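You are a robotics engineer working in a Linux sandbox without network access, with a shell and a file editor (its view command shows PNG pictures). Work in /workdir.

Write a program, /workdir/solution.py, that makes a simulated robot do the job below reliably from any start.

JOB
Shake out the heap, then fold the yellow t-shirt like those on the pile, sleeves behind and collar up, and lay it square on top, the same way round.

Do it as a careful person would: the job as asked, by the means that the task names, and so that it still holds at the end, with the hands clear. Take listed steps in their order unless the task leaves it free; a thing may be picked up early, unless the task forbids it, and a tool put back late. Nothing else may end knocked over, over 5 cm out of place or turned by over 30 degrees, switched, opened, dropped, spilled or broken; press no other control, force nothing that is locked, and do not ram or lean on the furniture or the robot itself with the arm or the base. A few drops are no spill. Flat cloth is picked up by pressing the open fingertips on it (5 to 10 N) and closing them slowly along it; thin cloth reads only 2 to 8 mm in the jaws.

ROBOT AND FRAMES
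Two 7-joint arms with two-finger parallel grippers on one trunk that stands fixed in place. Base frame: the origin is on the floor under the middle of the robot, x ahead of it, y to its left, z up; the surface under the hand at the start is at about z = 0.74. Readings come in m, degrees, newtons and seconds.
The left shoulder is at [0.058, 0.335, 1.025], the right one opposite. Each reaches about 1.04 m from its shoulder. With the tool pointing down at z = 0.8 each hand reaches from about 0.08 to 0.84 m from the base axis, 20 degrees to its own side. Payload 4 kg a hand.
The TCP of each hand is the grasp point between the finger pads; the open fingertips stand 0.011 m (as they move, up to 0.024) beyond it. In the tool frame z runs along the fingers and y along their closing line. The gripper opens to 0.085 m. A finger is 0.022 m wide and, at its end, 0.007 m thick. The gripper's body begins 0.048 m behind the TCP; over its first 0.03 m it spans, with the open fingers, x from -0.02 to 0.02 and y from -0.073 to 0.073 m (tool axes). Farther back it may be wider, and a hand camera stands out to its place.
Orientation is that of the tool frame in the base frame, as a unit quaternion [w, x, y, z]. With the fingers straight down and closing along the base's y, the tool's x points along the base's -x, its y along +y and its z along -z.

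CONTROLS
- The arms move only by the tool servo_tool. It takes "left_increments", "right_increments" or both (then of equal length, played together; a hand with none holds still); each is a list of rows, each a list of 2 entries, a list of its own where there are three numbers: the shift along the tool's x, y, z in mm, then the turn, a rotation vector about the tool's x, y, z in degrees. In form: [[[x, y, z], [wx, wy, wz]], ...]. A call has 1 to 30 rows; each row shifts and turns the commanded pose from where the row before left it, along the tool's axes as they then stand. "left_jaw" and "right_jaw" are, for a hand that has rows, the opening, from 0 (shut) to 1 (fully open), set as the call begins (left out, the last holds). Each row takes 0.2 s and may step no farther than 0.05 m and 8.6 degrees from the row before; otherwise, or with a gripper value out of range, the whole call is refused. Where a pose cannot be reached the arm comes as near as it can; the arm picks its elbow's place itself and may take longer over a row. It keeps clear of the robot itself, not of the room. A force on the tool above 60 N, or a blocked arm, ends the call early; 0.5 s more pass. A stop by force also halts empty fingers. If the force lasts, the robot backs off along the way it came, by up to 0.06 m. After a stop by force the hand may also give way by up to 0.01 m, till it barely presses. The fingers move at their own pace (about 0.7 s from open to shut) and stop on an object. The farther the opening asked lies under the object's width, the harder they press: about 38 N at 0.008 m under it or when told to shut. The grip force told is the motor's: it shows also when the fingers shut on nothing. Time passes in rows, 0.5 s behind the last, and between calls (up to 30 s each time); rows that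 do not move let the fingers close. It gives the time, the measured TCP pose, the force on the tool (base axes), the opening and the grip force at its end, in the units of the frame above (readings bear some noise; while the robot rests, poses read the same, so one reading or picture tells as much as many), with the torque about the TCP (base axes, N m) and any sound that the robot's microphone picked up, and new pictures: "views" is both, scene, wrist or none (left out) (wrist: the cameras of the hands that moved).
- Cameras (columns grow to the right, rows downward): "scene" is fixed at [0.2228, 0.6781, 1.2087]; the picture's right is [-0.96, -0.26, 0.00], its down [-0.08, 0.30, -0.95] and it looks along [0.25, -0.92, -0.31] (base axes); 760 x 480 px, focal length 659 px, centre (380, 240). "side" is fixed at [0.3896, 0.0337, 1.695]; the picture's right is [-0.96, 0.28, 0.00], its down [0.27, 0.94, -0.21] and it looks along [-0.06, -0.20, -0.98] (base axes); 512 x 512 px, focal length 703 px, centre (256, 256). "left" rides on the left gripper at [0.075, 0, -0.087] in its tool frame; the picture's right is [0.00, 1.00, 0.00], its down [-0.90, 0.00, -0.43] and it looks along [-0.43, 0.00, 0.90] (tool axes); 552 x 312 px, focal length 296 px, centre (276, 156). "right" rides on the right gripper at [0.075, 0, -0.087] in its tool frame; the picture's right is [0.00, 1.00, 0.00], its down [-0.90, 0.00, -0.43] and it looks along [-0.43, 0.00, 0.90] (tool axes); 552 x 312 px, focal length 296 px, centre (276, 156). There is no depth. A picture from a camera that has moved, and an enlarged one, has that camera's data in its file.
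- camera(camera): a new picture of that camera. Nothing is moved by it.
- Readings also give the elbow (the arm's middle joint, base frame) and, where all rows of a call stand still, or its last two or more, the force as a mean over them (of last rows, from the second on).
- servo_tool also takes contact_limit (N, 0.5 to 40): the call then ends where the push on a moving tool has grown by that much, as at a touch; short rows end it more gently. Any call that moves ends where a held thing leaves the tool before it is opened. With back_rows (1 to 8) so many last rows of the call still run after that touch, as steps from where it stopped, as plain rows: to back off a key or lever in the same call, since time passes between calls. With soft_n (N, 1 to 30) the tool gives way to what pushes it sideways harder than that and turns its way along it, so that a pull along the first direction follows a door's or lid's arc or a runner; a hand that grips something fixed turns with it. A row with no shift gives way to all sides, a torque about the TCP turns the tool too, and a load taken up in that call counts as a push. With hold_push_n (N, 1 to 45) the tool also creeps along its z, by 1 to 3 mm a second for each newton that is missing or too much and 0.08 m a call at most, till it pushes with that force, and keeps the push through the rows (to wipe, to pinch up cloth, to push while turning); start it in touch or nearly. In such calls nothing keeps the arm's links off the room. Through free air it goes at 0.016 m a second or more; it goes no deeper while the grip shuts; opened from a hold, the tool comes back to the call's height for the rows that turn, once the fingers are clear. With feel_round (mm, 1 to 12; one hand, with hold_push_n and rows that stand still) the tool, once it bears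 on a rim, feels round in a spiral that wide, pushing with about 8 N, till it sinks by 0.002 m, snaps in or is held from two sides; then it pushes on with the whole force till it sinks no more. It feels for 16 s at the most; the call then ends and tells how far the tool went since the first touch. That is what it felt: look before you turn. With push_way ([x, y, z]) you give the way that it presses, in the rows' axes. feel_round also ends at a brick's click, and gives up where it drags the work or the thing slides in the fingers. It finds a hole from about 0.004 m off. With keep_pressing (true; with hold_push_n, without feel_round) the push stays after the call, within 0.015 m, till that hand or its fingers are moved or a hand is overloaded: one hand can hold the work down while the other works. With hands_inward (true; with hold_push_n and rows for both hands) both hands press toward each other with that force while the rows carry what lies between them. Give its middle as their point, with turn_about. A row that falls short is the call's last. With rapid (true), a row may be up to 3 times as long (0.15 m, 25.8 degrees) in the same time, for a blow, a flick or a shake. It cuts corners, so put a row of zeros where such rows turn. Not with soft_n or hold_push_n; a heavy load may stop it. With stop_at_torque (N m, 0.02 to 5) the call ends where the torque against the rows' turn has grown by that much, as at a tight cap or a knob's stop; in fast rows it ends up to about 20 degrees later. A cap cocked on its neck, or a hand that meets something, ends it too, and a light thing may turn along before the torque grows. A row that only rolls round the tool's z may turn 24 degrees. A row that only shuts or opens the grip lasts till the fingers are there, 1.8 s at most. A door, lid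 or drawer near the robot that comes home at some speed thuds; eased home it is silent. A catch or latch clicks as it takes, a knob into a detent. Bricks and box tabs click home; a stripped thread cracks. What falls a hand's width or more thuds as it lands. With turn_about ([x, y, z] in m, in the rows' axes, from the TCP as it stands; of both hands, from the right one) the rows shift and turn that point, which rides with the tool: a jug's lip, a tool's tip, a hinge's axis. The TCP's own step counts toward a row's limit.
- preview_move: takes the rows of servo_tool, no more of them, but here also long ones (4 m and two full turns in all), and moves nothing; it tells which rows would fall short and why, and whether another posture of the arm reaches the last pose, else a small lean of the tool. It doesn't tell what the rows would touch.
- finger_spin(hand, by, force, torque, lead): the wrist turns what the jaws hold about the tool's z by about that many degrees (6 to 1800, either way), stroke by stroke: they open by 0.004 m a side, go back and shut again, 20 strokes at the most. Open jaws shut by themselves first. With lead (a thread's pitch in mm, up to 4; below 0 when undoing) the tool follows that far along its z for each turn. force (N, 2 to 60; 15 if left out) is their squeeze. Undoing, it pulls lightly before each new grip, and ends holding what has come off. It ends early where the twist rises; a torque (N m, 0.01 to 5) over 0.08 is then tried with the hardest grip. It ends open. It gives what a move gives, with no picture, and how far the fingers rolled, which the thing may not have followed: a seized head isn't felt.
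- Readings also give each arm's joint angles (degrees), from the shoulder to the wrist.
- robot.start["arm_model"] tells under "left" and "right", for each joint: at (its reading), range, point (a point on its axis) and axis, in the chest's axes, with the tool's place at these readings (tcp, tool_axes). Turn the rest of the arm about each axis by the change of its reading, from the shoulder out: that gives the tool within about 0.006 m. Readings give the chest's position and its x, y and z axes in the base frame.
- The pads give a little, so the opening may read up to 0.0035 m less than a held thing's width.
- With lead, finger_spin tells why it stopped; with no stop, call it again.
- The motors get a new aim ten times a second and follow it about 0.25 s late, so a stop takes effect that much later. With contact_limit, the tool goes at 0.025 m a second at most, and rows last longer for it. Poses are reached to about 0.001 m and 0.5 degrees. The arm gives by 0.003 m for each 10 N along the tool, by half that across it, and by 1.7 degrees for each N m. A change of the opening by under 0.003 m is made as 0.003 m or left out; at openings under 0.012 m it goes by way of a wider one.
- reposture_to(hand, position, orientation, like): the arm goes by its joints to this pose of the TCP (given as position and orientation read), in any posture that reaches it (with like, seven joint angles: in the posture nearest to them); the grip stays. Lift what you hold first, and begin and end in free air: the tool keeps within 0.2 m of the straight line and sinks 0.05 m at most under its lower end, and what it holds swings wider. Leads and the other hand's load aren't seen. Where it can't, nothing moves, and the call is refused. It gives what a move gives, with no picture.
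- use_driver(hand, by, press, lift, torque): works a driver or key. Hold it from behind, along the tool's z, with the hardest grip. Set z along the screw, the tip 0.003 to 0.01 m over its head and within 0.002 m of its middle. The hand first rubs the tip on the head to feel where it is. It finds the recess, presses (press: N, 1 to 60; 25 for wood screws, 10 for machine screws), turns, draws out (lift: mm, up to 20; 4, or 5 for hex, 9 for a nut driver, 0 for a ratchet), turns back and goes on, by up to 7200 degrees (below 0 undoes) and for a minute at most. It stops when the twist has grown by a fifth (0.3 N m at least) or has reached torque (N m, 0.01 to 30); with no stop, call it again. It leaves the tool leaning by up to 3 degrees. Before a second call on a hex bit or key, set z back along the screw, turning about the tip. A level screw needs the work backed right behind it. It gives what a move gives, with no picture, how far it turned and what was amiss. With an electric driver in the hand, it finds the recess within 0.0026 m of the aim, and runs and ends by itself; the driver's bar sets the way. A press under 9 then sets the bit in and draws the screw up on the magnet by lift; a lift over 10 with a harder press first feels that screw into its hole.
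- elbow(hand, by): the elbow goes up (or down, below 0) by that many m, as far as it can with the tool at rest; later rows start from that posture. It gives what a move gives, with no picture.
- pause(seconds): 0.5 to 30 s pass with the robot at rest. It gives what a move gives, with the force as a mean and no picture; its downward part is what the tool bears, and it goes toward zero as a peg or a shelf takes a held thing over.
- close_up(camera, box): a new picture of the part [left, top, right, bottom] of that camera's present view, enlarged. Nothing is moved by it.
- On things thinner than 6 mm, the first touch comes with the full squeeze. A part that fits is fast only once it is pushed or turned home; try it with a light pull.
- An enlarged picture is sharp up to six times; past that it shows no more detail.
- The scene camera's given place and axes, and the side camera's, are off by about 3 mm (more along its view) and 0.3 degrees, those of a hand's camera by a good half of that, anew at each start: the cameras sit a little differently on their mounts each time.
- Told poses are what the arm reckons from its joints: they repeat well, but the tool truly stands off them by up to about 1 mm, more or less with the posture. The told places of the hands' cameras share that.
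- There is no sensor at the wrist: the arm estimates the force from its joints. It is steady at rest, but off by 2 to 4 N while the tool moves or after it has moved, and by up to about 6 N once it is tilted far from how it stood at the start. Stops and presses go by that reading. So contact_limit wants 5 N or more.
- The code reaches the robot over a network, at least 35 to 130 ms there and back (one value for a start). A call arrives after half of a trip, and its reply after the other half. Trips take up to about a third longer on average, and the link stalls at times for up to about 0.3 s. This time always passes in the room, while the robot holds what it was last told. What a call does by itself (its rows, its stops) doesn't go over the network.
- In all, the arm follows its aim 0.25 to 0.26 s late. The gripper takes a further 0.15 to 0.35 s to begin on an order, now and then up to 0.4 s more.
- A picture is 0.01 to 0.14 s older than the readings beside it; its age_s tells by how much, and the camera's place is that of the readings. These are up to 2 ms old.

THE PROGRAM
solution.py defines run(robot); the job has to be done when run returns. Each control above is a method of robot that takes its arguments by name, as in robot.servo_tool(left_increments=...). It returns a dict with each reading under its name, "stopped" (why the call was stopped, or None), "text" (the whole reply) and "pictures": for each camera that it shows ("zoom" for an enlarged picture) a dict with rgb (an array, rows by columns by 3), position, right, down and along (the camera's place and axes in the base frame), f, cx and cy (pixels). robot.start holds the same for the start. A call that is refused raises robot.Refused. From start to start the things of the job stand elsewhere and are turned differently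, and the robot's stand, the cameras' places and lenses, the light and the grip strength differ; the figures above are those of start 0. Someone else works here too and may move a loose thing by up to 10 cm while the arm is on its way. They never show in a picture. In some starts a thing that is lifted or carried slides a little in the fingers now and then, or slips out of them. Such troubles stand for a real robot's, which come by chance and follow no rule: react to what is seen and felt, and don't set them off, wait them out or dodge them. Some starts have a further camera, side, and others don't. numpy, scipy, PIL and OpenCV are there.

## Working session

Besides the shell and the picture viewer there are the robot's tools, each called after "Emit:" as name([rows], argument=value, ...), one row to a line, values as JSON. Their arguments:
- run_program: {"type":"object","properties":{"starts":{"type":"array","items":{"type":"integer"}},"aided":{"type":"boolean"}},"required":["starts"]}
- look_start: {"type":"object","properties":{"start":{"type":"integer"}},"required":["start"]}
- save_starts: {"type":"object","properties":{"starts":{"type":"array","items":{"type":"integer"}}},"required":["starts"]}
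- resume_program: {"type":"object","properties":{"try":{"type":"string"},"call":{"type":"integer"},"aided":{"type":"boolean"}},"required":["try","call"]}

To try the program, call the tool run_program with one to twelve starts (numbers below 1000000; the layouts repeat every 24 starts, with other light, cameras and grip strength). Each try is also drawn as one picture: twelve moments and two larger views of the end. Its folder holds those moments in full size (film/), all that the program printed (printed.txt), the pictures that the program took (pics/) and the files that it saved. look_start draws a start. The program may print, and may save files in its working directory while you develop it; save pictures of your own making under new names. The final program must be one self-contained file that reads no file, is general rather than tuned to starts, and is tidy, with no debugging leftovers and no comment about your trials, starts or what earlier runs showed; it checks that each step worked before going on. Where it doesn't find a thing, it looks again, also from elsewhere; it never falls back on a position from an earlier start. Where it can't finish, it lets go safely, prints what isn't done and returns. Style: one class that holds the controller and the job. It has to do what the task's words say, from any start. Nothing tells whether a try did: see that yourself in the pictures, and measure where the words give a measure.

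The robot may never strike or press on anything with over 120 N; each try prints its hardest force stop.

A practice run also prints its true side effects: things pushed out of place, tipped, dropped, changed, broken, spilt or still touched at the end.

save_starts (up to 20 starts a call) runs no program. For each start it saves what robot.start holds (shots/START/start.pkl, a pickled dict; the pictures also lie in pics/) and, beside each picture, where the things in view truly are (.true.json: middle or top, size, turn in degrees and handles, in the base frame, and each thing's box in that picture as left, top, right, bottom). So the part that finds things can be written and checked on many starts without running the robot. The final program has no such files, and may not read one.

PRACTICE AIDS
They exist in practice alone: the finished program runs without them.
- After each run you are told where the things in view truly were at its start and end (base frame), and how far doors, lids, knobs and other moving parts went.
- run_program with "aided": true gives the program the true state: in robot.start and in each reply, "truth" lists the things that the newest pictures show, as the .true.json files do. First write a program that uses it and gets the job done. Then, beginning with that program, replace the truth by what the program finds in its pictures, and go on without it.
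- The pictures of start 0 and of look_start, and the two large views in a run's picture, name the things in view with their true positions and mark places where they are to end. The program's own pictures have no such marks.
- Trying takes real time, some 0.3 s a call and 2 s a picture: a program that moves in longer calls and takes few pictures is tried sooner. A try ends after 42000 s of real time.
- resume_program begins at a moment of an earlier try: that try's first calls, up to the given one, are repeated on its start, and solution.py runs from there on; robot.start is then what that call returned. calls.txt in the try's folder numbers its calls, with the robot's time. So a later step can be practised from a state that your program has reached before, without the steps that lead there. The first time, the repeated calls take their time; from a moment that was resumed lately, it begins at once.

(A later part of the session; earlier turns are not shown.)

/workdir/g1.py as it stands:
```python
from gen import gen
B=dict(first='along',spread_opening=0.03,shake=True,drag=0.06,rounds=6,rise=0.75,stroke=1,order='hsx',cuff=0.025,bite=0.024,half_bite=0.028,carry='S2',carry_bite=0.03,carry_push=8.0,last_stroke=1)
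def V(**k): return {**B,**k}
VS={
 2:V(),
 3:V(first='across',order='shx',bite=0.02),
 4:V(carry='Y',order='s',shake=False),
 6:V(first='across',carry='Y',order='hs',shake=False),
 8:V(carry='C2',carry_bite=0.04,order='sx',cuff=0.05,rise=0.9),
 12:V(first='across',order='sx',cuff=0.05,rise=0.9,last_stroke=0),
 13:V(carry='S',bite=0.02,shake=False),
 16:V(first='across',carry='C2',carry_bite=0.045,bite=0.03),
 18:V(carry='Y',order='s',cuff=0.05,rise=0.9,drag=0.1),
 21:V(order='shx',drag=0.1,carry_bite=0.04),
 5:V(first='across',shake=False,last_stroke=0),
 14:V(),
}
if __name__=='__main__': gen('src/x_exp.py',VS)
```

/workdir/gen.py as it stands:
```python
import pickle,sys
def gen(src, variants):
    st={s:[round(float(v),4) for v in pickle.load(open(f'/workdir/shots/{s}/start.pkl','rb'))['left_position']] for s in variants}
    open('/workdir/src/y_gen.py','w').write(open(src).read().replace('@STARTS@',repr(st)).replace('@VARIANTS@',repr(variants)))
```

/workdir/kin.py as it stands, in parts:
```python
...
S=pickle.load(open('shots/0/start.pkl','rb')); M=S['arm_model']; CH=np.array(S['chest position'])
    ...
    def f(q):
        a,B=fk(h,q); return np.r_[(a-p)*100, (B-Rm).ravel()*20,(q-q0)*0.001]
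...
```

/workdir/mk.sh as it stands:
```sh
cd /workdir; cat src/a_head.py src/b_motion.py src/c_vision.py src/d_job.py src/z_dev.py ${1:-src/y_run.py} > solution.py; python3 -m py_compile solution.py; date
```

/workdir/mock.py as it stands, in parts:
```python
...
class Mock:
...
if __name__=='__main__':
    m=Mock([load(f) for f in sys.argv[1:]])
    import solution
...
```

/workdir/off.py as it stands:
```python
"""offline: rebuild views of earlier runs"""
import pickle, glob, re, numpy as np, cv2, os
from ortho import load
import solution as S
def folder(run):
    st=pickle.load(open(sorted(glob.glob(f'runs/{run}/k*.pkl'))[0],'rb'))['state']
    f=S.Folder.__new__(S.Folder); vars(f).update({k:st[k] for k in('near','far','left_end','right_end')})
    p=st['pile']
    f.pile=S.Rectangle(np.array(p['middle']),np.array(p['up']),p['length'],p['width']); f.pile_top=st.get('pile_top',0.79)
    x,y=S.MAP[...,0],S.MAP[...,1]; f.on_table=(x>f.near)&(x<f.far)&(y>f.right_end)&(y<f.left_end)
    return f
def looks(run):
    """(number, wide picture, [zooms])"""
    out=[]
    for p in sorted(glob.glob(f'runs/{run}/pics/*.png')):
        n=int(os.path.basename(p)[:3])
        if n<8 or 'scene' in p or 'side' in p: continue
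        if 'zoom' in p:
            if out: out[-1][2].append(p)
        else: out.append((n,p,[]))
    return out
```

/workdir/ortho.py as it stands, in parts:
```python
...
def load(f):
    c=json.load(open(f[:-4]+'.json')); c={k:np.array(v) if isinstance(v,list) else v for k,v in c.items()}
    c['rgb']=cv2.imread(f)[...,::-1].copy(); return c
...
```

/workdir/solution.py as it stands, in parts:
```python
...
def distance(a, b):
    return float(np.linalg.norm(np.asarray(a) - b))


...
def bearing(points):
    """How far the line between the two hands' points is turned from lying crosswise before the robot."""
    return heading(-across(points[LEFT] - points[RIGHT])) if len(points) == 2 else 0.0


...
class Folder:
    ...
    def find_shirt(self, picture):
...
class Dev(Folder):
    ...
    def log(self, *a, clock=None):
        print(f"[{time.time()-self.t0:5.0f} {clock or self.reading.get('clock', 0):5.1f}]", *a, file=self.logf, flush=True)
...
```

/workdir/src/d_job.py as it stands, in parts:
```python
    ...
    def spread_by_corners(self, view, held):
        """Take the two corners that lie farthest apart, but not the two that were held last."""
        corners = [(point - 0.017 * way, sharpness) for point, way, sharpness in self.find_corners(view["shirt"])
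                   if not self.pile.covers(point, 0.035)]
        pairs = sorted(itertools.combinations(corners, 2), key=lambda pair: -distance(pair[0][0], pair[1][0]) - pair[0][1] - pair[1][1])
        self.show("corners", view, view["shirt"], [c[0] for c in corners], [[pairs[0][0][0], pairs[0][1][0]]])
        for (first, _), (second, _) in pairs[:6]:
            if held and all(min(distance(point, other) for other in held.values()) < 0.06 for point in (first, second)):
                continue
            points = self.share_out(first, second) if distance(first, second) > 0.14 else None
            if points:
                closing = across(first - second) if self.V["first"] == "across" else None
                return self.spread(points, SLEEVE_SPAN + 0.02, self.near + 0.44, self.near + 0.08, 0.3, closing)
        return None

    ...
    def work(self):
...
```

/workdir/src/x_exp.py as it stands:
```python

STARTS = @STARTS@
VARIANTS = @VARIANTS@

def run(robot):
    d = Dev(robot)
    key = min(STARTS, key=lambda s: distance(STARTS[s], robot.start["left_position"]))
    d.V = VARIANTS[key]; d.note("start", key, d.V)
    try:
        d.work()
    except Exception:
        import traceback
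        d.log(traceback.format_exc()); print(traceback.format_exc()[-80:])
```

View /workdir/v/m.png

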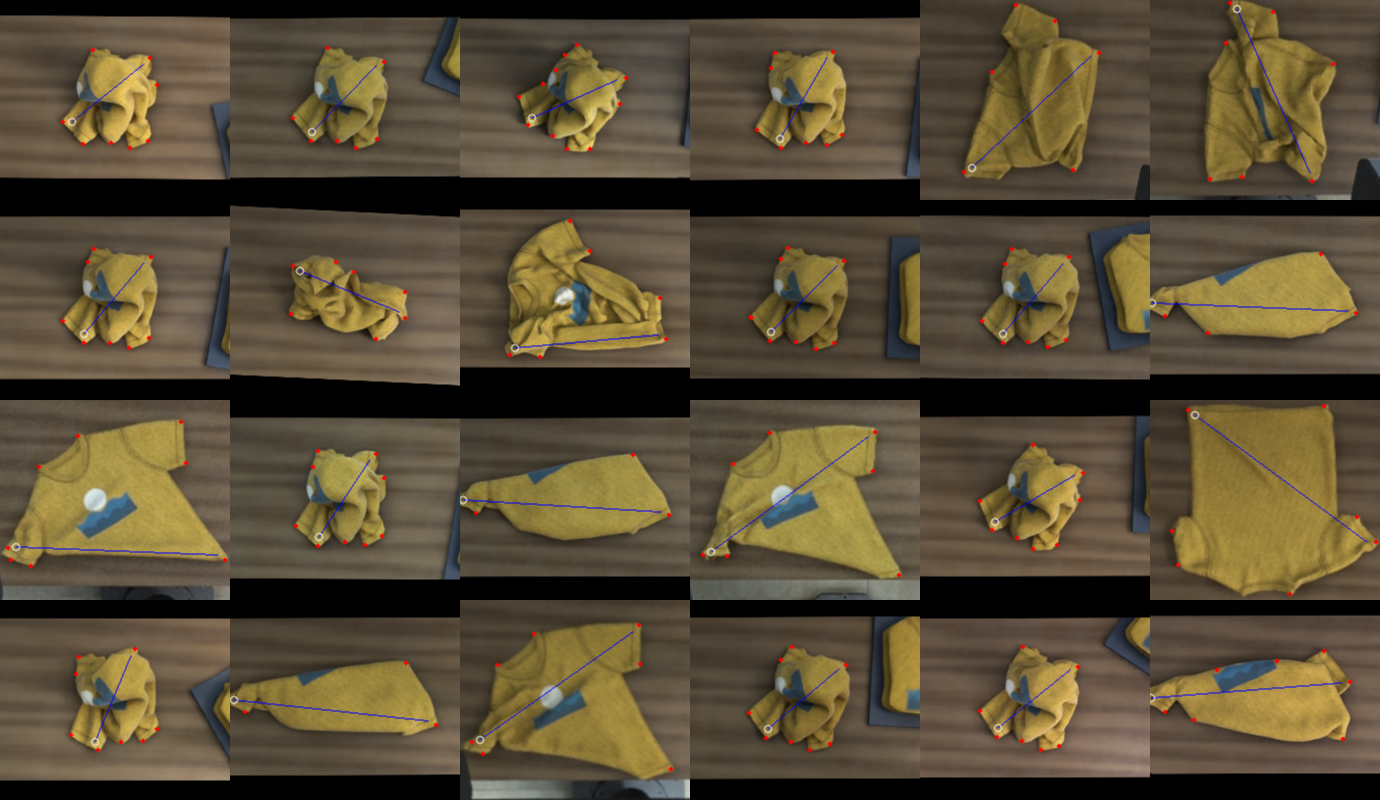

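```bash
cd /workdir && python3 - <<'E'
d=open('src/d_job.py').read()
d=d.replace('key=lambda pair: -distance(pair[0][0], pair[1][0]) - pair[0][1] - pair[1][1])','key=lambda pair: -np.hypot(*(pair[0][0] - pair[1][0]) * (1, 1.12)) - pair[0][1] - pair[1][1])')
open('src/d_job.py','w').write(d)
m=open('mock.py').read()
m=m.replace("m=Mock([load(f) for f in sys.argv[1:]])","m=Mock([load(f) for f in sys.argv[2:]]); m.start['left_position']=pickle.load(open(f'/workdir/shots/{sys.argv[1]}/start.pkl','rb'))['left_position']; m.pose['left']=(np.array(m.start['left_position']),m.pose['left'][1])")
open('mock.py','w').write(m)
E
sh mk.sh src/y_gen.py; cat > t6.py <<'E'
from off import *
import g1
for s in [2,3,4,6,8,12,13,16,18,21,22,11]:
    run=f'009_start{s}'; f=folder(run); f.V=g1.B
    n,w,z=looks(run)[0]; v=f.find_shirt(load(z[0])); got=[]
    f.spread=lambda pts,*a:(got.append(pts),pts)[1]; f.show=lambda *a:None
    f.spread_by_corners(v,None)
    t=eval([l for l in open(f'runs/{run}/log.txt') if 'TRUTH heap' in l][0].split('heap')[1])['own_corners']
    print(s,round(f.near,2),round(S.distance(got[0]['left'],t[3][:2]),3),round(S.distance(got[0]['right'],t[2][:2]),3),round(S.bearing(got[0])),end=' | ')
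E
python3 t6.py; echo; cat > /tmp/mk.py <<'E'
import sys,os,pickle,numpy as np
sys.path.insert(0,'/workdir'); os.chdir('/workdir')
from mock import *
import solution as S, g1
for s in map(int,sys.argv[1:]):
    m=Mock([load('runs/009_start2/pics/005_right.png'),load('runs/009_start2/pics/049_left.png')]); 
    heap=[load('runs/009_start2/pics/005_right.png'),load('runs/009_start2/pics/010_left.png')]; sS=[heap[0],load('runs/009_start2/pics/030_left.png')]; flat=m.pics
    seq=[heap,sS,flat]; m.pics=heap
    os.makedirs('/tmp/mock',exist_ok=True); os.chdir('/tmp/mock')
    d=S.Dev(m); d.V=g1.VS[s]; o=d.look
    def look(*a):
        if seq: m.pics=seq.pop(0)
        return o(*a)
    d.look=look
    fr=S.fit_rectangle
    def fit(mask,up):
        r=fr(mask,up)
        if r.width>0.25: r.width=0.18; 
        if r.length>0.3 and getattr(d,'k',0) and os.path.exists('half_done'): r.length=0.19
        return r
    S.fit_rectangle=fit
    try: d.work(); print(s,'ok',m.clock)
    except Exception as e: import traceback; traceback.print_exc()
    S.fit_rectangle=fr; os.chdir('/workdir')
E
python3 /tmp/mk.py 2 4 2>&1 | tail -20; grep NOTE /tmp/mock/log.txt | cut -c1-170
```

```text
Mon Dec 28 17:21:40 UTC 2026
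2 0.31 0.011 0.013 39 | 3 0.31 0.047 0.015 46 | 4 0.36 0.008 0.009 12 | 6 0.21 0.045 0.007 60 | 8 0.31 0.014 0.01 39 | 12 0.26 0.013 0.008 34 | 13 0.21 0.009 0.009 38 | 16 0.36 0.008 0.01 45 | 18 0.31 0.047 0.015 30 | 21 0.21 0.138 0.163 -50 | 22 0.31 0.007 0.009 28 | 11 0.21 0.007 0.009 27 | 
Traceback (most recent call last):
  File "/tmp/mk.py", line 7, in <module>
    heap=[load('runs/009_start2/pics/005_right.png'),load('runs/009_start2/pics/010_left.png')]; sS=[heap[0],load('runs/009_start2/pics/030_left.png')]; flat=m.pics
                                                     ~~~~^^^^^^^^^^^^^^^^^^^^^^^^^^^^^^^^^^^^^
  File "/workdir/ortho.py", line 3, in load
    c=json.load(open(f[:-4]+'.json')); c={k:np.array(v) if isinstance(v,list) else v for k,v in c.items()}
                ~~~~^^^^^^^^^^^^^^^^
FileNotFoundError: [Errno 2] No such file or directory: 'runs/009_start2/pics/010_left.json'
[    0   0.0] NOTE start 8 {'first': 'sH', 'last': 'Hh', 'sides': 'sh', 'opening': 0.03, 'bite': 0.5, 'half': 1, 'carry': 1, 'inset': 0.055}
[    1   2.6] NOTE 0.374 0.934 -0.48 0.576 {'middle': array([ 0.56892555, -0.26522811]), 'up': array([ 0.99709543, -0.07616234]), 'length': np.float64(0.17297365565782008
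[    1   4.6] NOTE pair sH HhSs drag -1 face_up False
[    3  14.6] NOTE span 0.34
[    4  25.4] NOTE pair Hh ['H', 'h', 'S', 's'] drag -1 face_up False
[    6  34.4] NOTE span 0.274
[   12  94.8] NOTE {'middle': array([0.5599929 , 0.06305375]), 'up': array([ 0.79276259, -0.60953053]), 'length': np.float64(0.1866843036544551), 'width': np.float64(0.17
[   13 108.2] NOTE {'middle': array([0.54796112, 0.06148141]), 'up': array([-0.53164759,  0.84696567]), 'length': np.float64(0.20275736417399645), 'width': np.float64(0.1
```

```bash
cd /workdir && ls && wc -l src/*.py && cat mk.sh && cat g1.py && cat /tmp/mk.py
```

```text
__pycache__
base.py
exp1.py
exp2.py
exp3.py
exp4.py
g1.py
gen.py
kin.py
m.py
mk.sh
mm.py
mock.py
mont.py
off.py
ortho.py
pics
runs
shots
solution.py
src
src_v1
st.py
start0
t1.py
t2.py
t3.py
t4.py
t5.py
t6.py
v
  157 src/a_head.py
  239 src/b_motion.py
  210 src/c_vision.py
  250 src/d_job.py
   13 src/x_exp.py
   13 src/y_gen.py
    8 src/y_run.py
   56 src/z_dev.py
  946 total
cd /workdir; cat src/a_head.py src/b_motion.py src/c_vision.py src/d_job.py src/z_dev.py ${1:-src/y_run.py} > solution.py; python3 -m py_compile solution.py; date
from gen import gen
B=dict(first='along',spread_opening=0.03,shake=True,drag=0.06,rounds=6,rise=0.75,stroke=1,order='hsx',cuff=0.025,bite=0.024,half_bite=0.028,carry='S2',carry_bite=0.03,carry_push=8.0,last_stroke=1)
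def V(**k): return {**B,**k}
VS={
 2:V(),
 3:V(first='across',order='shx',bite=0.02),
 4:V(carry='Y',order='s',shake=False),
 6:V(first='across',carry='Y',order='hs',shake=False),
 8:V(carry='C2',carry_bite=0.04,order='sx',cuff=0.05,rise=0.9),
 12:V(first='across',order='sx',cuff=0.05,rise=0.9,last_stroke=0),
 13:V(carry='S',bite=0.02,shake=False),
 16:V(first='across',carry='C2',carry_bite=0.045,bite=0.03),
 18:V(carry='Y',order='s',cuff=0.05,rise=0.9,drag=0.1),
 21:V(order='shx',drag=0.1,carry_bite=0.04),
 5:V(first='across',shake=False,last_stroke=0),
 14:V(),
}
if __name__=='__main__': gen('src/x_exp.py',VS)
import sys,os,pickle,numpy as np
sys.path.insert(0,'/workdir'); os.chdir('/workdir')
from mock import *
import solution as S, g1
for s in map(int,sys.argv[1:]):
    m=Mock([load('runs/009_start2/pics/005_right.png'),load('runs/009_start2/pics/049_left.png')]); 
    heap=[load('runs/009_start2/pics/005_right.png'),load('runs/009_start2/pics/010_left.png')]; sS=[heap[0],load('runs/009_start2/pics/030_left.png')]; flat=m.pics
    seq=[heap,sS,flat]; m.pics=heap
    os.makedirs('/tmp/mock',exist_ok=True); os.chdir('/tmp/mock')
    d=S.Dev(m); d.V=g1.VS[s]; o=d.look
    def look(*a):
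        if seq: m.pics=seq.pop(0)
        return o(*a)
    d.look=look
    fr=S.fit_rectangle
    def fit(mask,up):
        r=fr(mask,up)
        if r.width>0.25: r.width=0.18; 
        if r.length>0.3 and getattr(d,'k',0) and os.path.exists('half_done'): r.length=0.19
        return r
    S.fit_rectangle=fit
    try: d.work(); print(s,'ok',m.clock)
    except Exception as e: import traceback; traceback.print_exc()
    S.fit_rectangle=fr; os.chdir('/workdir')
```

```bash
cd /workdir && cat src/a_head.py src/b_motion.py
```

```text
"""Shake out a heaped t-shirt, fold it like the ones on the pile and lay it on top."""
import itertools

import cv2
import numpy as np
from scipy import ndimage, optimize
from scipy.spatial.transform import Rotation

LEFT, RIGHT = HANDS = ("left", "right")
OTHER = {LEFT: RIGHT, RIGHT: LEFT}
SIDE = {LEFT: 1.0, RIGHT: -1.0}
SHOULDER = {hand: np.array([0.058, 0.335 * SIDE[hand], 1.025]) for hand in HANDS}
UPPER_ARM, FOREARM, HAND_LENGTH = 0.421, 0.314, 0.334
ELBOW_UP = [0, 3, -8, 57, 0, 100, -8]
FINGERS_DOWN = Rotation.from_quat([0, 1, 0, 0])
HAND_BALLS = np.array([     # x, y, z in the tool's axes and radius of balls that enclose the hand and its camera
    [0, 0, 0.005, 0.018], [0, 0.03, -0.03, 0.025], [0, -0.03, -0.03, 0.025], [0, 0.038, -0.07, 0.028], [0, -0.038, -0.07, 0.028],
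    [0, 0, -0.11, 0.045], [0, 0, -0.16, 0.05], [0, 0, -0.21, 0.055], [0, 0, -0.26, 0.055], [0, 0, -0.31, 0.06],
    [0.075, 0.028, -0.1, 0.03], [0.075, -0.028, -0.1, 0.03]])

TABLE_Z = 0.74
TIP = 0.024                 # shut fingertips beyond the TCP
OPEN = 0.085
CELL = 0.002                # cell size of the maps seen from above
MAP = np.stack(np.meshgrid(np.arange(1.06, 0.12, -CELL), np.arange(1.0, -0.9, -CELL), indexing="ij"), -1)

SHIRT_WIDTH, SHIRT_LENGTH, SLEEVE_SPAN = 0.29, 0.375, 0.445


class Setback(Exception):
    """A step did not come off; the shirt has to be looked at anew."""


class GiveUp(Exception):
    """The job cannot be finished."""


def unit(v):
    v = np.asarray(v, float)
    return v / (np.linalg.norm(v) + 1e-12)


def across(v):
    """The plane vector v turned a quarter turn to the left."""
    return np.array([-v[1], v[0]])


def distance(a, b):
    return float(np.linalg.norm(np.asarray(a) - b))


def heading(v):
    return float(np.degrees(np.arctan2(v[1], v[0])))


def bearing(points):
    """How far the line between the two hands' points is turned from lying crosswise before the robot."""
    return heading(-across(points[LEFT] - points[RIGHT])) if len(points) == 2 else 0.0


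def direction(degrees):
    return np.array([np.cos(np.radians(degrees)), np.sin(np.radians(degrees))])


def above(xy, height):
    """The place so high over a point of the table."""
    return np.array([xy[0], xy[1], TABLE_Z + height])


def disc(radius):
    size = 2 * int(round(radius / CELL)) + 1
    return cv2.getStructuringElement(cv2.MORPH_ELLIPSE, (size, size))


def morph(mask, operation, radius):
    return cv2.morphologyEx(mask.astype(np.uint8), operation, disc(radius)) > 0


def blobs(mask, least_area):
    """The connected parts of a map mask, largest first."""
    count, labels, stats, _ = cv2.connectedComponentsWithStats(mask.astype(np.uint8))
    order = sorted(range(1, count), key=lambda i: -stats[i, cv2.CC_STAT_AREA])
    return [labels == i for i in order if stats[i, cv2.CC_STAT_AREA] * CELL ** 2 >= least_area]


def area(mask):
    return float(mask.sum()) * CELL ** 2


def cell_of(xy):
    """Row and column of plane points in the maps."""
    return (MAP[0, 0] - np.asarray(xy)) / CELL


def outline(mask):
    contours, _ = cv2.findContours(mask.astype(np.uint8), cv2.RETR_EXTERNAL, cv2.CHAIN_APPROX_NONE)
    cells = max(contours, key=len)[:, 0]
    return MAP[cells[:, 1], cells[:, 0]]


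def sample(values, places):
    """A map's values at plane points."""
    return ndimage.map_coordinates(values, np.moveaxis(cell_of(places), -1, 0), order=1, mode="nearest")


def tip(mask, way, depth=0.035):
    """The middle of the part of a mask that reaches farthest along a direction."""
    end = mask & (MAP @ way > (MAP[mask] @ way).max() - depth)
    return MAP[max(blobs(end, 0), key=lambda part: (MAP[part] @ way).max())].mean(0)


class Rectangle:
    """A shirt's place on the table; up points to its collar."""
    def __init__(self, middle, up, length, width):
        self.middle, self.up, self.length, self.width = middle, up, length, width
    def local(self, points):
        return (points - self.middle) @ self.up, (points - self.middle) @ across(self.up)
    def point(self, along, aside):
        return self.middle + self.up * along + across(self.up) * aside
    def corners(self):
        return np.array([self.point(a * self.length / 2, b * self.width / 2) for a, b in ((1, 1), (1, -1), (-1, -1), (-1, 1))])
    def covers(self, points, margin):
        along, aside = self.local(points)
        return (abs(along) < self.length / 2 + margin) & (abs(aside) < self.width / 2 + margin)
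    def __repr__(self):
        return f"R({self.middle.round(3)} {heading(self.up):.1f} L{self.length:.3f} W{self.width:.3f})"


def fit_rectangle(mask, up):
    """The rectangle that the outline of a folded shirt follows; up is roughly the way to its collar."""
    points, middle = outline(mask), MAP[mask].mean(0)
    for _ in range(4):
        along, aside = (points - middle) @ up, (points - middle) @ across(up)
        flanks = [(abs(along) < 0.32 * np.ptp(along)) & (aside * sign > 0) for sign in (1, -1)]
        ends = [(abs(aside) < 0.065) & (along * sign > 0) for sign in (1, -1)]
        slants = [np.polyfit(along[side], aside[side], 1)[0] for side in flanks]
        slants.append(-np.polyfit(aside[ends[1]], along[ends[1]], 1)[0])
        left, right = np.percentile(aside[flanks[0]], 95), np.percentile(aside[flanks[1]], 5)
        top, bottom = along[ends[0]].max(), along[ends[1]].min()
        middle = middle + up * (top + bottom) / 2 + across(up) * (left + right) / 2
        up = unit(up + across(up) * np.mean(slants))
    return Rectangle(middle, up, top - bottom, left - right)


class Folder:
    """The controller of the two arms and the job that they do."""

    def __init__(self, robot):
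        self.robot = robot
        self.reading = robot.start
        self.aim = {}
        self.yaw = {hand: 180.0 * SIDE[hand] for hand in HANDS}
        self.holding = set()
        self.twist = {}
        self.chance = np.random.default_rng(0)
        self.take_measured_poses(HANDS)


    # ------------------------------------------------------------------ moving the arms

    def take_measured_poses(self, hands):
        for hand in hands:
            w, x, y, z = self.reading[hand + "_orientation"]
            self.aim[hand] = (np.array(self.reading[hand + "_position"]), Rotation.from_quat([x, y, z, w]))

    def tips(self, hand):
        """Where the shut fingertips are aimed."""
        position, rotation = self.aim[hand]
        return position + rotation.apply([0, 0, TIP])

    @staticmethod
    def lean(hand, place):
        """The least outward lean (degrees) with which the fingertips comfortably reach a place."""
        offset = np.asarray(place) - SHOULDER[hand]
        leans = np.radians(np.arange(-30.0, 85.0, 0.2))
        out = np.hypot(*offset[:2]) - HAND_LENGTH * np.sin(leans)
        up = offset[2] + HAND_LENGTH * np.cos(leans)
        span = np.hypot(out, up)
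        bend = np.arccos(np.clip((span ** 2 + FOREARM ** 2 - UPPER_ARM ** 2) / (2 * span * FOREARM), -1, 1))
        wrist = np.arctan2(up, out) - bend + np.pi / 2 - leans
        strain = np.maximum(span - 0.715, 0) + np.maximum(0.27 - span, 0) + 0.1 * np.maximum(wrist - np.radians(106), 0)
        return float(np.round(np.degrees(leans[np.argmin(strain + 1e-4 * abs(leans))]), 3))

    def attitude(self, hand, place, yaw, tilt=(0, 0)):
        """Fingers down, turned by yaw; their tips lean by the plane vector tilt (degrees), more where reach needs it."""
        outward = unit((np.asarray(place) - SHOULDER[hand])[:2])
        needed = self.lean(hand, place)
        tilt = np.asarray(tilt, float)
        if needed:
            tilt = tilt + outward * np.sign(needed) * max(abs(needed) - max(np.sign(needed) * tilt @ outward, 0), 0)
        leaning = Rotation.from_rotvec([tilt[1], -tilt[0], 0], degrees=True)
        return leaning * Rotation.from_euler("z", yaw, degrees=True) * FINGERS_DOWN

    @staticmethod
    def clearance(poses):
        """The gap between the two arms with their hands at these TCP poses."""
        balls = []
        for hand, (position, rotation) in poses.items():
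            wrist = position + rotation.apply([0, 0, TIP - HAND_LENGTH])
            line, span = unit(wrist - SHOULDER[hand]), distance(wrist, SHOULDER[hand])
            ahead = min((UPPER_ARM ** 2 - FOREARM ** 2 + span ** 2) / (2 * span), UPPER_ARM)
            elbow = SHOULDER[hand] + line * ahead + unit([0, 0, 1] - line * line[2]) * np.sqrt(UPPER_ARM ** 2 - ahead ** 2)
            middles = np.r_[position + rotation.apply(HAND_BALLS[:, :3]), np.linspace(wrist, elbow, 6), np.linspace(elbow, SHOULDER[hand], 6)]
            balls.append((middles, np.r_[HAND_BALLS[:, 3], np.full(12, 0.06)]))
        (first, first_radii), (second, second_radii) = balls
        return float((np.linalg.norm(first[:, None] - second, axis=-1) - first_radii[:, None] - second_radii).min())

    def send(self, poses, jaws=None, **options):
        """Play one TCP pose a row for each hand. Returns whether all rows were run."""
        count = len(next(iter(poses.values())))
        for first in range(0, count, 30):
            arguments = dict(options)
            for hand, sequence in poses.items():
                rows = []
                for position, rotation in sequence[first:first + 30]:
                    last_position, last_rotation = self.aim[hand]
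                    back = last_rotation.inv()
                    rows.append([(1000 * back.apply(position - last_position)).tolist(),
                                 (back * rotation).as_rotvec(degrees=True).tolist()])
                    self.aim[hand] = (position, rotation)
                arguments[hand + "_increments"] = rows
                if jaws and hand in jaws:
                    arguments[hand + "_jaw"] = float(jaws[hand] / OPEN)
            self.reading = self.robot.servo_tool(**arguments)
            astray = max(distance(self.reading[hand + "_position"], self.aim[hand][0]) for hand in poses)
            fell_short = any("out of reach" in key for key in self.reading)
            if self.reading["stopped"] or fell_short or astray > 0.02 or "hold_push_n" in options:
                self.take_measured_poses(poses)
            if self.reading["stopped"] or astray > 0.02:
                return False
        return True

    def stand(self, hands, rows, jaws=None, **options):
        return self.send({hand: [self.aim[hand]] * rows for hand in hands}, jaws, **options)

    def travel(self, routes, step=0.04, jaws=None, **options):
        """Move the fingertips together through their stations, each (place, yaw or None[, tilt])."""
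        rapid = step > 0.045
        most_turn, most_shift = (np.radians(16.0), 0.145) if rapid else (np.radians(8.5), 0.049)
        poses, yaws = {hand: [self.aim[hand]] for hand in routes}, dict(self.yaw)
        for stations in zip(*routes.values()):
            legs = {}
            for hand, (place, yaw, *tilt) in zip(routes, stations):
                position, rotation = poses[hand][-1]
                start = position + rotation.apply([0, 0, TIP])
                yaw = yaws[hand] if yaw is None else yaw
                deviation = (rotation * self.attitude(hand, start, yaws[hand]).inv()).as_rotvec()
                legs[hand] = (start, np.asarray(place, float), yaws[hand], yaw, np.array(tilt[0] if tilt else (0, 0)), deviation)
                yaws[hand] = yaw
            count = max(1, *(int(np.ceil(distance(leg[0], leg[1]) / step - 1e-6)) for leg in legs.values()))
            while True:
                rows = {hand: [self.pose_on_leg(hand, leg, (i + 1) / count) for i in range(count)] for hand, leg in legs.items()}
                pairs = [pair for hand in routes for pair in zip(poses[hand][-1:] + rows[hand], rows[hand])]
                if all((a[1].inv() * b[1]).magnitude() <= most_turn and distance(a[0], b[0]) <= most_shift for a, b in pairs):
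                    break
                count += 1
                if count > 90:
                    raise Setback("a hand cannot be led that way")
            for hand in routes:
                poses[hand] += rows[hand]
        least = min(self.clearance(self.aim) - 0.002, 0.0)
        if any(self.clearance({**self.aim, **dict(zip(poses, row))}) < least for row in zip(*poses.values())):
            raise Setback("the arms would meet")
        self.yaw = yaws
        if rapid:
            options["rapid"] = True
        return self.send({hand: sequence[1:] for hand, sequence in poses.items()}, jaws, **options)

    def pose_on_leg(self, hand, leg, share):
        start, end, first_yaw, last_yaw, tilt, deviation = leg
        place = start + (end - start) * share
        rotation = self.attitude(hand, place, first_yaw + (last_yaw - first_yaw) * share, tilt * share)
        rotation = Rotation.from_rotvec(deviation * (1 - share)) * rotation
        return place - rotation.apply([0, 0, TIP]), rotation

    def reposture(self, hand, place, tilt):
        """Bring the arm into its elbow-up posture, with the wrist in the middle of its range."""
        self.yaw[hand] = 180.0 * SIDE[hand]
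        rotation = self.attitude(hand, place, self.yaw[hand], tilt)
        x, y, z, w = rotation.as_quat()
        self.reading = self.robot.reposture_to(hand=hand, position=(place - rotation.apply([0, 0, TIP])).tolist(),
                                               orientation=[w, x, y, z], like=ELBOW_UP)
        self.take_measured_poses([hand])

    @staticmethod
    def park_pose(hand, y):
        """Where a hand waits while the other works about this far to the side."""
        return np.array([0.36, SIDE[hand] * np.clip(0.5 + SIDE[hand] * y, 0.33, 0.75), 1.06]), 160.0 * SIDE[hand]

    # ------------------------------------------------------------------ handling cloth

    def width(self, hand):
        return self.reading[hand + "_width"]

    def check_hold(self):
        if any(self.width(hand) < 0.0005 for hand in self.holding):
            raise Setback("the cloth is not in the fingers")

    def stations(self, points, height, twist, tilts=None):
        """A station for each hand over its point. A pair turns with the line between its points and splays when close."""
        result = {}
        for hand, point in points.items():
            yaw, tilt = bearing(points) + twist[hand], np.array((tilts or {}).get(hand, (0, 0)), float)
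            if len(points) == 2:
                inward, free = points[OTHER[hand]] - point, direction(yaw)
                splay = np.clip((0.23 - np.linalg.norm(inward)) * 160, 0, 16) * (unit(inward) @ free)
                tilt += free * np.sign(splay) * max(abs(splay) - max(np.sign(splay) * tilt @ free, 0), 0)
            result[hand] = (above(point, height), yaw, tilt)
        return result

    def lead(self, course, step=0.04, **options):
        """Move the hands through a course of (points, height[, tilts])."""
        stations = [self.stations(points, height, self.twist, *tilts) for points, height, *tilts in course]
        arrived = self.travel({hand: [each[hand] for each in stations] for hand in stations[0]}, step, **options)
        self.check_hold()
        if not arrived:
            raise Setback("a move was cut short")

    @staticmethod
    def level_stance(hand, point, closing):
        """A closing direction near the given one, and a tilt, that reach a point with both fingertips level."""
        offset = above(point, 0) - SHOULDER[hand]
        stances = []
        for change, lean in itertools.product(range(-90, 91, 10), range(-60, 61, 3)):
            free = direction(heading(closing) + change + 90)
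            fingers = np.r_[free * np.sin(np.radians(lean)), -np.cos(np.radians(lean))]
            if 0.27 < np.linalg.norm(offset - HAND_LENGTH * fingers) < 0.713:
                stances.append((abs(change) + abs(lean) + lean ** 2 / 60, heading(closing) + change, free * lean))
        if not stances:
            raise Setback("the cloth is out of reach")
        return min(stances, key=lambda stance: stance[0])[1:]

    def plan_grips(self, points, closing, goals=None):
        """Twists and tilts for a pinch that leave the wrists room to go on to the goals, and the arms room beside each other."""
        goals = goals or points
        choices, tilts = {}, {}
        for hand, point in points.items():
            line, tilts[hand] = self.level_stance(hand, point, closing)

            def strain(twist):
                return max(abs(twist + bearing(at) - 178 * SIDE[hand] - heading(at[hand] - SHOULDER[hand][:2])) for at in (points, goals))

            twists = sorted((line - 90 - bearing(points) + 180 * k for k in range(-4, 5)), key=strain)
            choices[hand] = twists[:2 if strain(twists[1]) < 140 else 1]
        if len(points) == 1:
            return {hand: twists[0] for hand, twists in choices.items()}, tilts

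        def gap(twist):
            gaps = []
            for at, height, tilt in ((points, 0.0, tilts), (points, 0.15, tilts), (goals, 0.05, None)):
                turns = {hand: (place, self.attitude(hand, place, *rest)) for hand, (place, *rest) in self.stations(at, height, twist, tilt).items()}
                gaps.append(self.clearance({hand: (place - turn.apply([0, 0, TIP]), turn) for hand, (place, turn) in turns.items()}))
            return min(*gaps, 0.05)

        twist = max((dict(zip(choices, pair)) for pair in itertools.product(*choices.values())), key=gap)
        if gap(twist) < 0.006:
            raise Setback("the arms would meet")
        return twist, tilts

    def pinch(self, points, closing, opening, goals=None, height=0.004, push=7.0):
        """Press each hand's open fingertips on the cloth at its point and shut them along a plane vector."""
        self.twist, tilts = self.plan_grips(points, closing, goals)
        routes = {hand: [station] for hand, station in self.stations(points, height + 0.14, self.twist, tilts).items()}
        for hand in set(HANDS) - set(points):
            routes[hand] = [self.park_pose(hand, points[OTHER[hand]][1])]
        if not self.travel(routes, 0.1, dict.fromkeys(points, opening)):
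            raise Setback("a hand does not get to the cloth")
        self.lead([(points, height + rise, tilts) for rise in (0.03, 0.01, 0.0)])
        self.stand(points, 3, hold_push_n=push)
        self.stand(points, 2, dict.fromkeys(points, 0.0), hold_push_n=push)
        self.holding = set(points)
        self.check_hold()

    def let_go(self, stroke=(0, 0), opening=0.018):
        """Open the fingers, stroke the pinched bit flat along a plane vector and rise."""
        hands = sorted(self.holding)
        self.holding = set()
        if hands:
            self.stand(hands, 2, dict.fromkeys(hands, opening))
            shifts = [np.r_[stroke, 0] * share for share in (1 / 3, 2 / 3, 1) if np.any(stroke)]
            shifts += [np.r_[stroke, rise] for rise in (0.02, 0.055, 0.09)]
            self.send({hand: [(self.aim[hand][0] + shift, self.aim[hand][1]) for shift in shifts] for hand in hands})

    def shake(self, depth=0.11, times=2):
        strokes = {hand: [(self.aim[hand][0] - [0, 0, depth], self.aim[hand][1]), self.aim[hand]] * times
                   for hand in sorted(self.holding)}
        self.send(strokes, rapid=True)
        self.check_hold()

    def stretch(self, most, slack=0.012):
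        """Draw the two hands apart until the cloth between them is taut. Returns the span to hold it with."""
        left, right = self.tips(LEFT), self.tips(RIGHT)
        way = unit(left - right) * max(most - distance(left, right), 0.004) / 2
        taut = not self.travel({LEFT: [(left + way, None)], RIGHT: [(right - way, None)]}, 0.005, contact_limit=5.0)
        self.check_hold()
        return distance(self.tips(LEFT), self.tips(RIGHT)) - slack * taut
```

```bash
cd /workdir && cat src/c_vision.py
```

```text
    # ------------------------------------------------------------------ seeing

    @staticmethod
    def from_above(picture, z):
        """A hand camera's picture as a map of the plane at height z, and where that map is valid."""
        offset = np.dstack([MAP, np.full(MAP.shape[:2], z)]) - picture["position"]
        depth = np.maximum(offset @ picture["along"], 1e-3)
        u, v = offset @ picture["right"] / depth, offset @ picture["down"] / depth
        column, row = picture["cx"] + picture["f"] * u - 0.5, picture["cy"] + picture["f"] * v - 0.5
        rows, columns = picture["rgb"].shape[:2]
        seen = (column >= 0) & (column <= columns - 1) & (row >= 0) & (row <= rows - 1)
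        seen &= ~((v > 0.135) & (abs(u) > 0.32) & (abs(u) < 0.48 + 1.45 * (v - 0.135)))
        pixels_per_cell = CELL * picture["f"] / (picture["position"][2] - z)
        smooth = cv2.GaussianBlur(picture["rgb"], (0, 0), 0.35 * pixels_per_cell)
        return cv2.remap(smooth, column.astype(np.float32), row.astype(np.float32), cv2.INTER_LINEAR), seen

    def classify(self, picture, z=TABLE_Z + 0.004):
        """Maps of the wood, the yellow cloth and the blue and white of the print."""
        image, seen = self.from_above(picture, z)
        log = np.log(cv2.GaussianBlur(image.astype(np.float32), (0, 0), 0.6) + 2)
        warm, yellowness, light = log[..., 0] - log[..., 1], log[..., 1] - log[..., 2], log[..., 1]
        cloth = seen & (yellowness > 0.6) & (light > np.log(30))
        if area(cloth) < 0.002:
            raise Setback("no cloth in view")
        around = seen & morph(cloth, cv2.MORPH_DILATE, 0.08) & ~morph(cloth, cv2.MORPH_DILATE, 0.02) & (yellowness > 0.08)
        wood_warm, wood_yellowness, wood_light = (np.median(channel[around]) for channel in (warm, yellowness, light))
        warm, yellowness, light = warm - wood_warm, yellowness - wood_yellowness, light - wood_light
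        maps = {
            "yellow": (yellowness > 0.55 * np.median(yellowness[cloth])) & (light > -1.3),
            "blue": (warm < -0.3) & (yellowness < 0),
            "white": (light > 0.42) & (warm < -0.04) & (yellowness < 0.2),
            "wood": (abs(warm) < 0.085) & (yellowness > -0.12) & (yellowness < 0.25),
        }
        return {"seen": seen, "image": image, "light": light, **{name: mask & seen for name, mask in maps.items()}}

    def picture_from(self, hand, station):
        """A picture by one hand's camera, with the other hand out of the way."""
        other = OTHER[hand]
        self.travel({hand: [station], other: [self.park_pose(other, station[0][1])]}, 0.11, dict.fromkeys(HANDS, OPEN))
        self.stand([hand], 1, views="wrist")
        return self.reading["pictures"][hand]

    def enlarge(self, hand, picture, points, z):
        """A close-up of the part of a picture in which these points of the plane at height z lie."""
        offset = np.c_[points, np.full(len(points), z)] - picture["position"]
        pixels = picture["f"] * np.c_[offset @ picture["right"], offset @ picture["down"]] / (offset @ picture["along"])[:, None]
        pixels += [picture["cx"], picture["cy"]]
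        full = np.array(picture["rgb"].shape[1::-1])
        size = full * np.clip(((np.ptp(pixels, axis=0) + 16) / full).max(), 0.3, 1)
        corner = np.clip((pixels.min(0) + pixels.max(0) - size) / 2, 0, full - size)
        box = [int(value) for value in (*corner, *(corner + size))]
        return self.robot.close_up(camera=hand, box=box)["pictures"]["zoom"]

    def survey(self):
        """Find the table, the pile and the free room beside it."""
        for hand in HANDS:
            self.reposture(hand, np.array([0.434, 0.28 * SIDE[hand], 1.31]), (35, 0))
        self.stand(HANDS, 1, dict.fromkeys(HANDS, OPEN), views="wrist")
        pictures = self.reading["pictures"]
        self.find_table([self.classify(pictures[hand]) for hand in HANDS])
        self.measure_pile(pictures[RIGHT])

    def find_table(self, views):
        x, y = MAP[..., 0], MAP[..., 1]
        seen = views[0]["seen"] | views[1]["seen"]
        yellow = views[0]["yellow"] | views[1]["yellow"]
        top = views[0]["wood"] | views[1]["wood"] | yellow
        known = seen & (top | ~morph(yellow, cv2.MORPH_DILATE, 0.06))
        row, column = np.median(np.argwhere(morph(yellow, cv2.MORPH_OPEN, 0.01)), axis=0).astype(int)

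        def extent(window, axis, middle):
            share = (top & window).sum(axis) / np.maximum((known & window).sum(axis), 1)
            gaps = np.flatnonzero(ndimage.median_filter(share, 5) < 0.5)
            return gaps[gaps < middle].max(initial=0), gaps[gaps > middle].min(initial=len(share) - 1)

        self.far, self.near = x[extent(abs(y - y[row, column]) < 0.4, 1, row), 0]
        self.left_end, self.right_end = y[0, extent((x > self.near + 0.02) & (x < self.near + 0.28), 0, column)]
        self.on_table = (x > self.near) & (x < self.far) & (y > self.right_end) & (y < self.left_end)

    def find_sun(self, picture, z):
        """The round white spot of the print on the pile, as a point of the plane at height z."""
        view = self.classify(picture, z)
        board = ~view["wood"] & ~view["yellow"] & ~view["white"] & view["seen"] & (view["light"] < 0.1)
        best, best_score = None, 0.15
        for spot in blobs(morph(view["white"] & self.on_table, cv2.MORPH_OPEN, 0.008), 0.0008):
            middle = MAP[spot].mean(0)
            around = np.linalg.norm(MAP - middle, axis=-1)
            radius = np.sqrt(area(spot) / np.pi)
            roundness = spot[around < radius].mean()
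            cloth = (view["yellow"] | view["blue"])[(around > radius + 0.008) & (around < 0.06)].mean()
            score = roundness ** 4 * cloth ** 2 * min(4 * board[(around > 0.1) & (around < 0.14)].mean(), 1)
            if score > best_score:
                best, best_score = middle, score
        if best is None:
            raise Setback("the pile is not in view")
        return best, view

    @staticmethod
    def over_pile(point):
        """From here the right hand's camera looks straight down on a point."""
        return np.array([point[0] - 0.04, point[1], 1.15]), -180.0, (22, 0)

    def measure_pile(self, overview):
        """Look straight down on the pile for its place, turn, size and height."""
        z = TABLE_Z + 0.05
        rough, _ = self.find_sun(overview, z)
        picture = self.picture_from(RIGHT, self.over_pile(rough))
        sun, _ = self.find_sun(picture, z)
        slopes = [(point - shot["position"][:2]) / (z - shot["position"][2]) for point, shot in ((rough, overview), (sun, picture))]
        parallax = slopes[0] - slopes[1]
        if np.linalg.norm(parallax) > 0.15:
            z += (sun - rough) @ parallax / (parallax @ parallax)
        sun, view = self.find_sun(picture, z)
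        around = np.linalg.norm(MAP - sun, axis=-1)
        up = unit(sun - MAP[morph(view["blue"], cv2.MORPH_OPEN, 0.008) & (around < 0.07)].mean(0))
        view = self.classify(picture, z - 0.012)
        print_parts = (view["blue"] & (abs((MAP - sun) @ across(up)) < 0.07) & (around < 0.1) & (view["light"] > -0.3)) | (around < 0.04)
        shirt = ndimage.binary_fill_holes(morph(view["yellow"] | print_parts, cv2.MORPH_CLOSE, 0.004))
        body = blobs(morph(shirt & (around < 0.19), cv2.MORPH_OPEN, 0.02), 0.01)[0]
        self.pile, self.pile_top = fit_rectangle(shirt & morph(body, cv2.MORPH_DILATE, 0.012), up), z

    def work_middle(self):
        """The sideways middle of the room in which the shirt is spread."""
        low, high = self.pile.corners()[:, 1].max() + 0.275, self.left_end - 0.26
        return float(np.clip(0.0, low, high)) if low < high else (low + high) / 2

    def look(self, y=None):
        """See the shirt from above, first in the whole table and then enlarged."""
        y = self.work_middle() if y is None else y
        hand = LEFT if y > 0 else RIGHT
        y = np.clip(y, SHOULDER[hand][1] - 0.22, SHOULDER[hand][1] + 0.22)
        picture = self.picture_from(hand, (np.array([max(self.near + 0.075, 0.32), y, 1.32]), 180.0 * SIDE[hand], (30, 0)))
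        whole = self.find_shirt(picture)
        return self.find_shirt(self.enlarge(hand, picture, outline(whole["shirt"]), TABLE_Z))

    def find_shirt(self, picture):
        view = self.classify(picture)
        camera = picture["position"]
        shift = (self.pile.middle - camera[:2]) * (self.pile_top - TABLE_Z) / (camera[2] - self.pile_top)
        pile = self.pile.covers(MAP, 0.022) | self.pile.covers(MAP - shift, 0.014)
        room = morph(self.on_table, cv2.MORPH_DILATE, 0.02) & ~pile
        yellow = morph(view["yellow"] & room, cv2.MORPH_OPEN, 0.002)
        inner = morph(self.on_table, cv2.MORPH_ERODE, 0.006) & ~morph(pile, cv2.MORPH_DILATE, 0.016)
        printed = morph((view["blue"] | view["white"]) & inner, cv2.MORPH_OPEN, 0.004) & morph(yellow, cv2.MORPH_CLOSE, 0.07)
        parts = blobs(ndimage.binary_fill_holes(morph(yellow | printed, cv2.MORPH_CLOSE, 0.004)), 0.008)
        if not parts:
            raise Setback("the shirt is not in view")
        return {**view, "shirt": parts[0], "blue": view["blue"] & parts[0], "white": view["white"] & parts[0]}

    def find_hem(self, view, laid=None):
        """The shirt as a rectangle from its hem up, if a straight stitched edge with two square corners shows."""
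        rim, cloth = outline(view["shirt"]), MAP[view["shirt"]]
        best, best_seam = None, 0.035
        for up in map(direction, np.arange(0, 360, 3)):
            along, aside = rim @ up, rim @ across(up)
            edge = along < along.min() + 0.016
            if np.ptp(aside[edge]) < 0.75 * SHIRT_WIDTH or edge.sum() * CELL < 0.55 * SHIRT_WIDTH:
                continue
            depth = cloth @ up - along.min()
            bands = [cloth[abs(depth - at) < CELL] @ across(up) for at in (0.035, 0.06, 0.085)]
            if not all(len(band) and abs(np.ptp(band) - SHIRT_WIDTH) < 0.04 for band in bands):
                continue
            left, right = np.median([band.max() for band in bands]), np.median([band.min() for band in bands])
            edge &= (aside < left - 0.03) & (aside > right + 0.03)
            up_fitted = unit(up - across(up) * np.polyfit(aside[edge], along[edge], 1)[0])
            seam = self.seam_depth(view, rim[edge], up_fitted) + (0.0 if laid is None else 0.08 * (up @ laid) ** 21)
            if seam > best_seam:
                start = up * np.median(along[edge]) + across(up) * (left + right) / 2
                length = ((rim - start) @ up_fitted).max()
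                best, best_seam = Rectangle(start + up_fitted * length / 2, up_fitted, length, left - right), seam
        return best

    @staticmethod
    def seam_depth(view, edge, inward):
        """How much darker than its surroundings a line of stitches along an edge is."""
        places = edge[:, None] + np.arange(0.004, 0.031, 0.001)[:, None] * inward
        profile = np.median(sample(view["light"], places), axis=0)
        return float((np.minimum(profile[:-8], profile[8:]) - profile[4:-4]).max())

    @staticmethod
    def find_corners(shirt):
        """The jutting corners of the outline, each as (point, outward direction, sharpness)."""
        rim = ndimage.gaussian_filter1d(outline(shirt), 1.0, axis=0, mode="wrap")
        before, after = (np.roll(rim, shift, axis=0) - rim for shift in (11, -11))
        outward = -(before + after) / 2
        height = np.linalg.norm(outward, axis=1)
        filled = sample(ndimage.uniform_filter(shirt.astype(float), 17), rim)
        sharpness = height * (filled < 0.45)
        peaks = (sharpness == ndimage.maximum_filter1d(sharpness, 21, mode="wrap")) & (sharpness > 0.008)
        return [(rim[i], unit(outward[i]), sharpness[i]) for i in np.flatnonzero(peaks)]

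    @staticmethod
    def follow(frame, before, after, kept):
        """Where a frame on the shirt has gone, judged by the part of its old outline that was left alone."""
        gap = (ndimage.distance_transform_edt(~after) - ndimage.distance_transform_edt(after) + 1) * CELL
        rim = outline(before)
        along, aside = frame.local(rim[kept(*frame.local(rim))])

        def moved(change):
            return Rectangle(frame.middle + change[:2], direction(heading(frame.up) + 300 * change[2]), frame.length, frame.width)

        def misfit(change):
            return np.r_[sample(gap, moved(change).point(along[:, None], aside[:, None])), change]

        fit = optimize.least_squares(misfit, np.zeros(3), loss="soft_l1", f_scale=0.002, x_scale=0.01, diff_step=None,
                                     jac=lambda change: np.array([misfit(change + step) - misfit(change - step) for step in 0.001 * np.eye(3)]).T / 0.002)
        if np.median(abs(fit.fun)) > 0.005:
            raise Setback("the shirt has lost its shape")
        return moved(fit.x)
```

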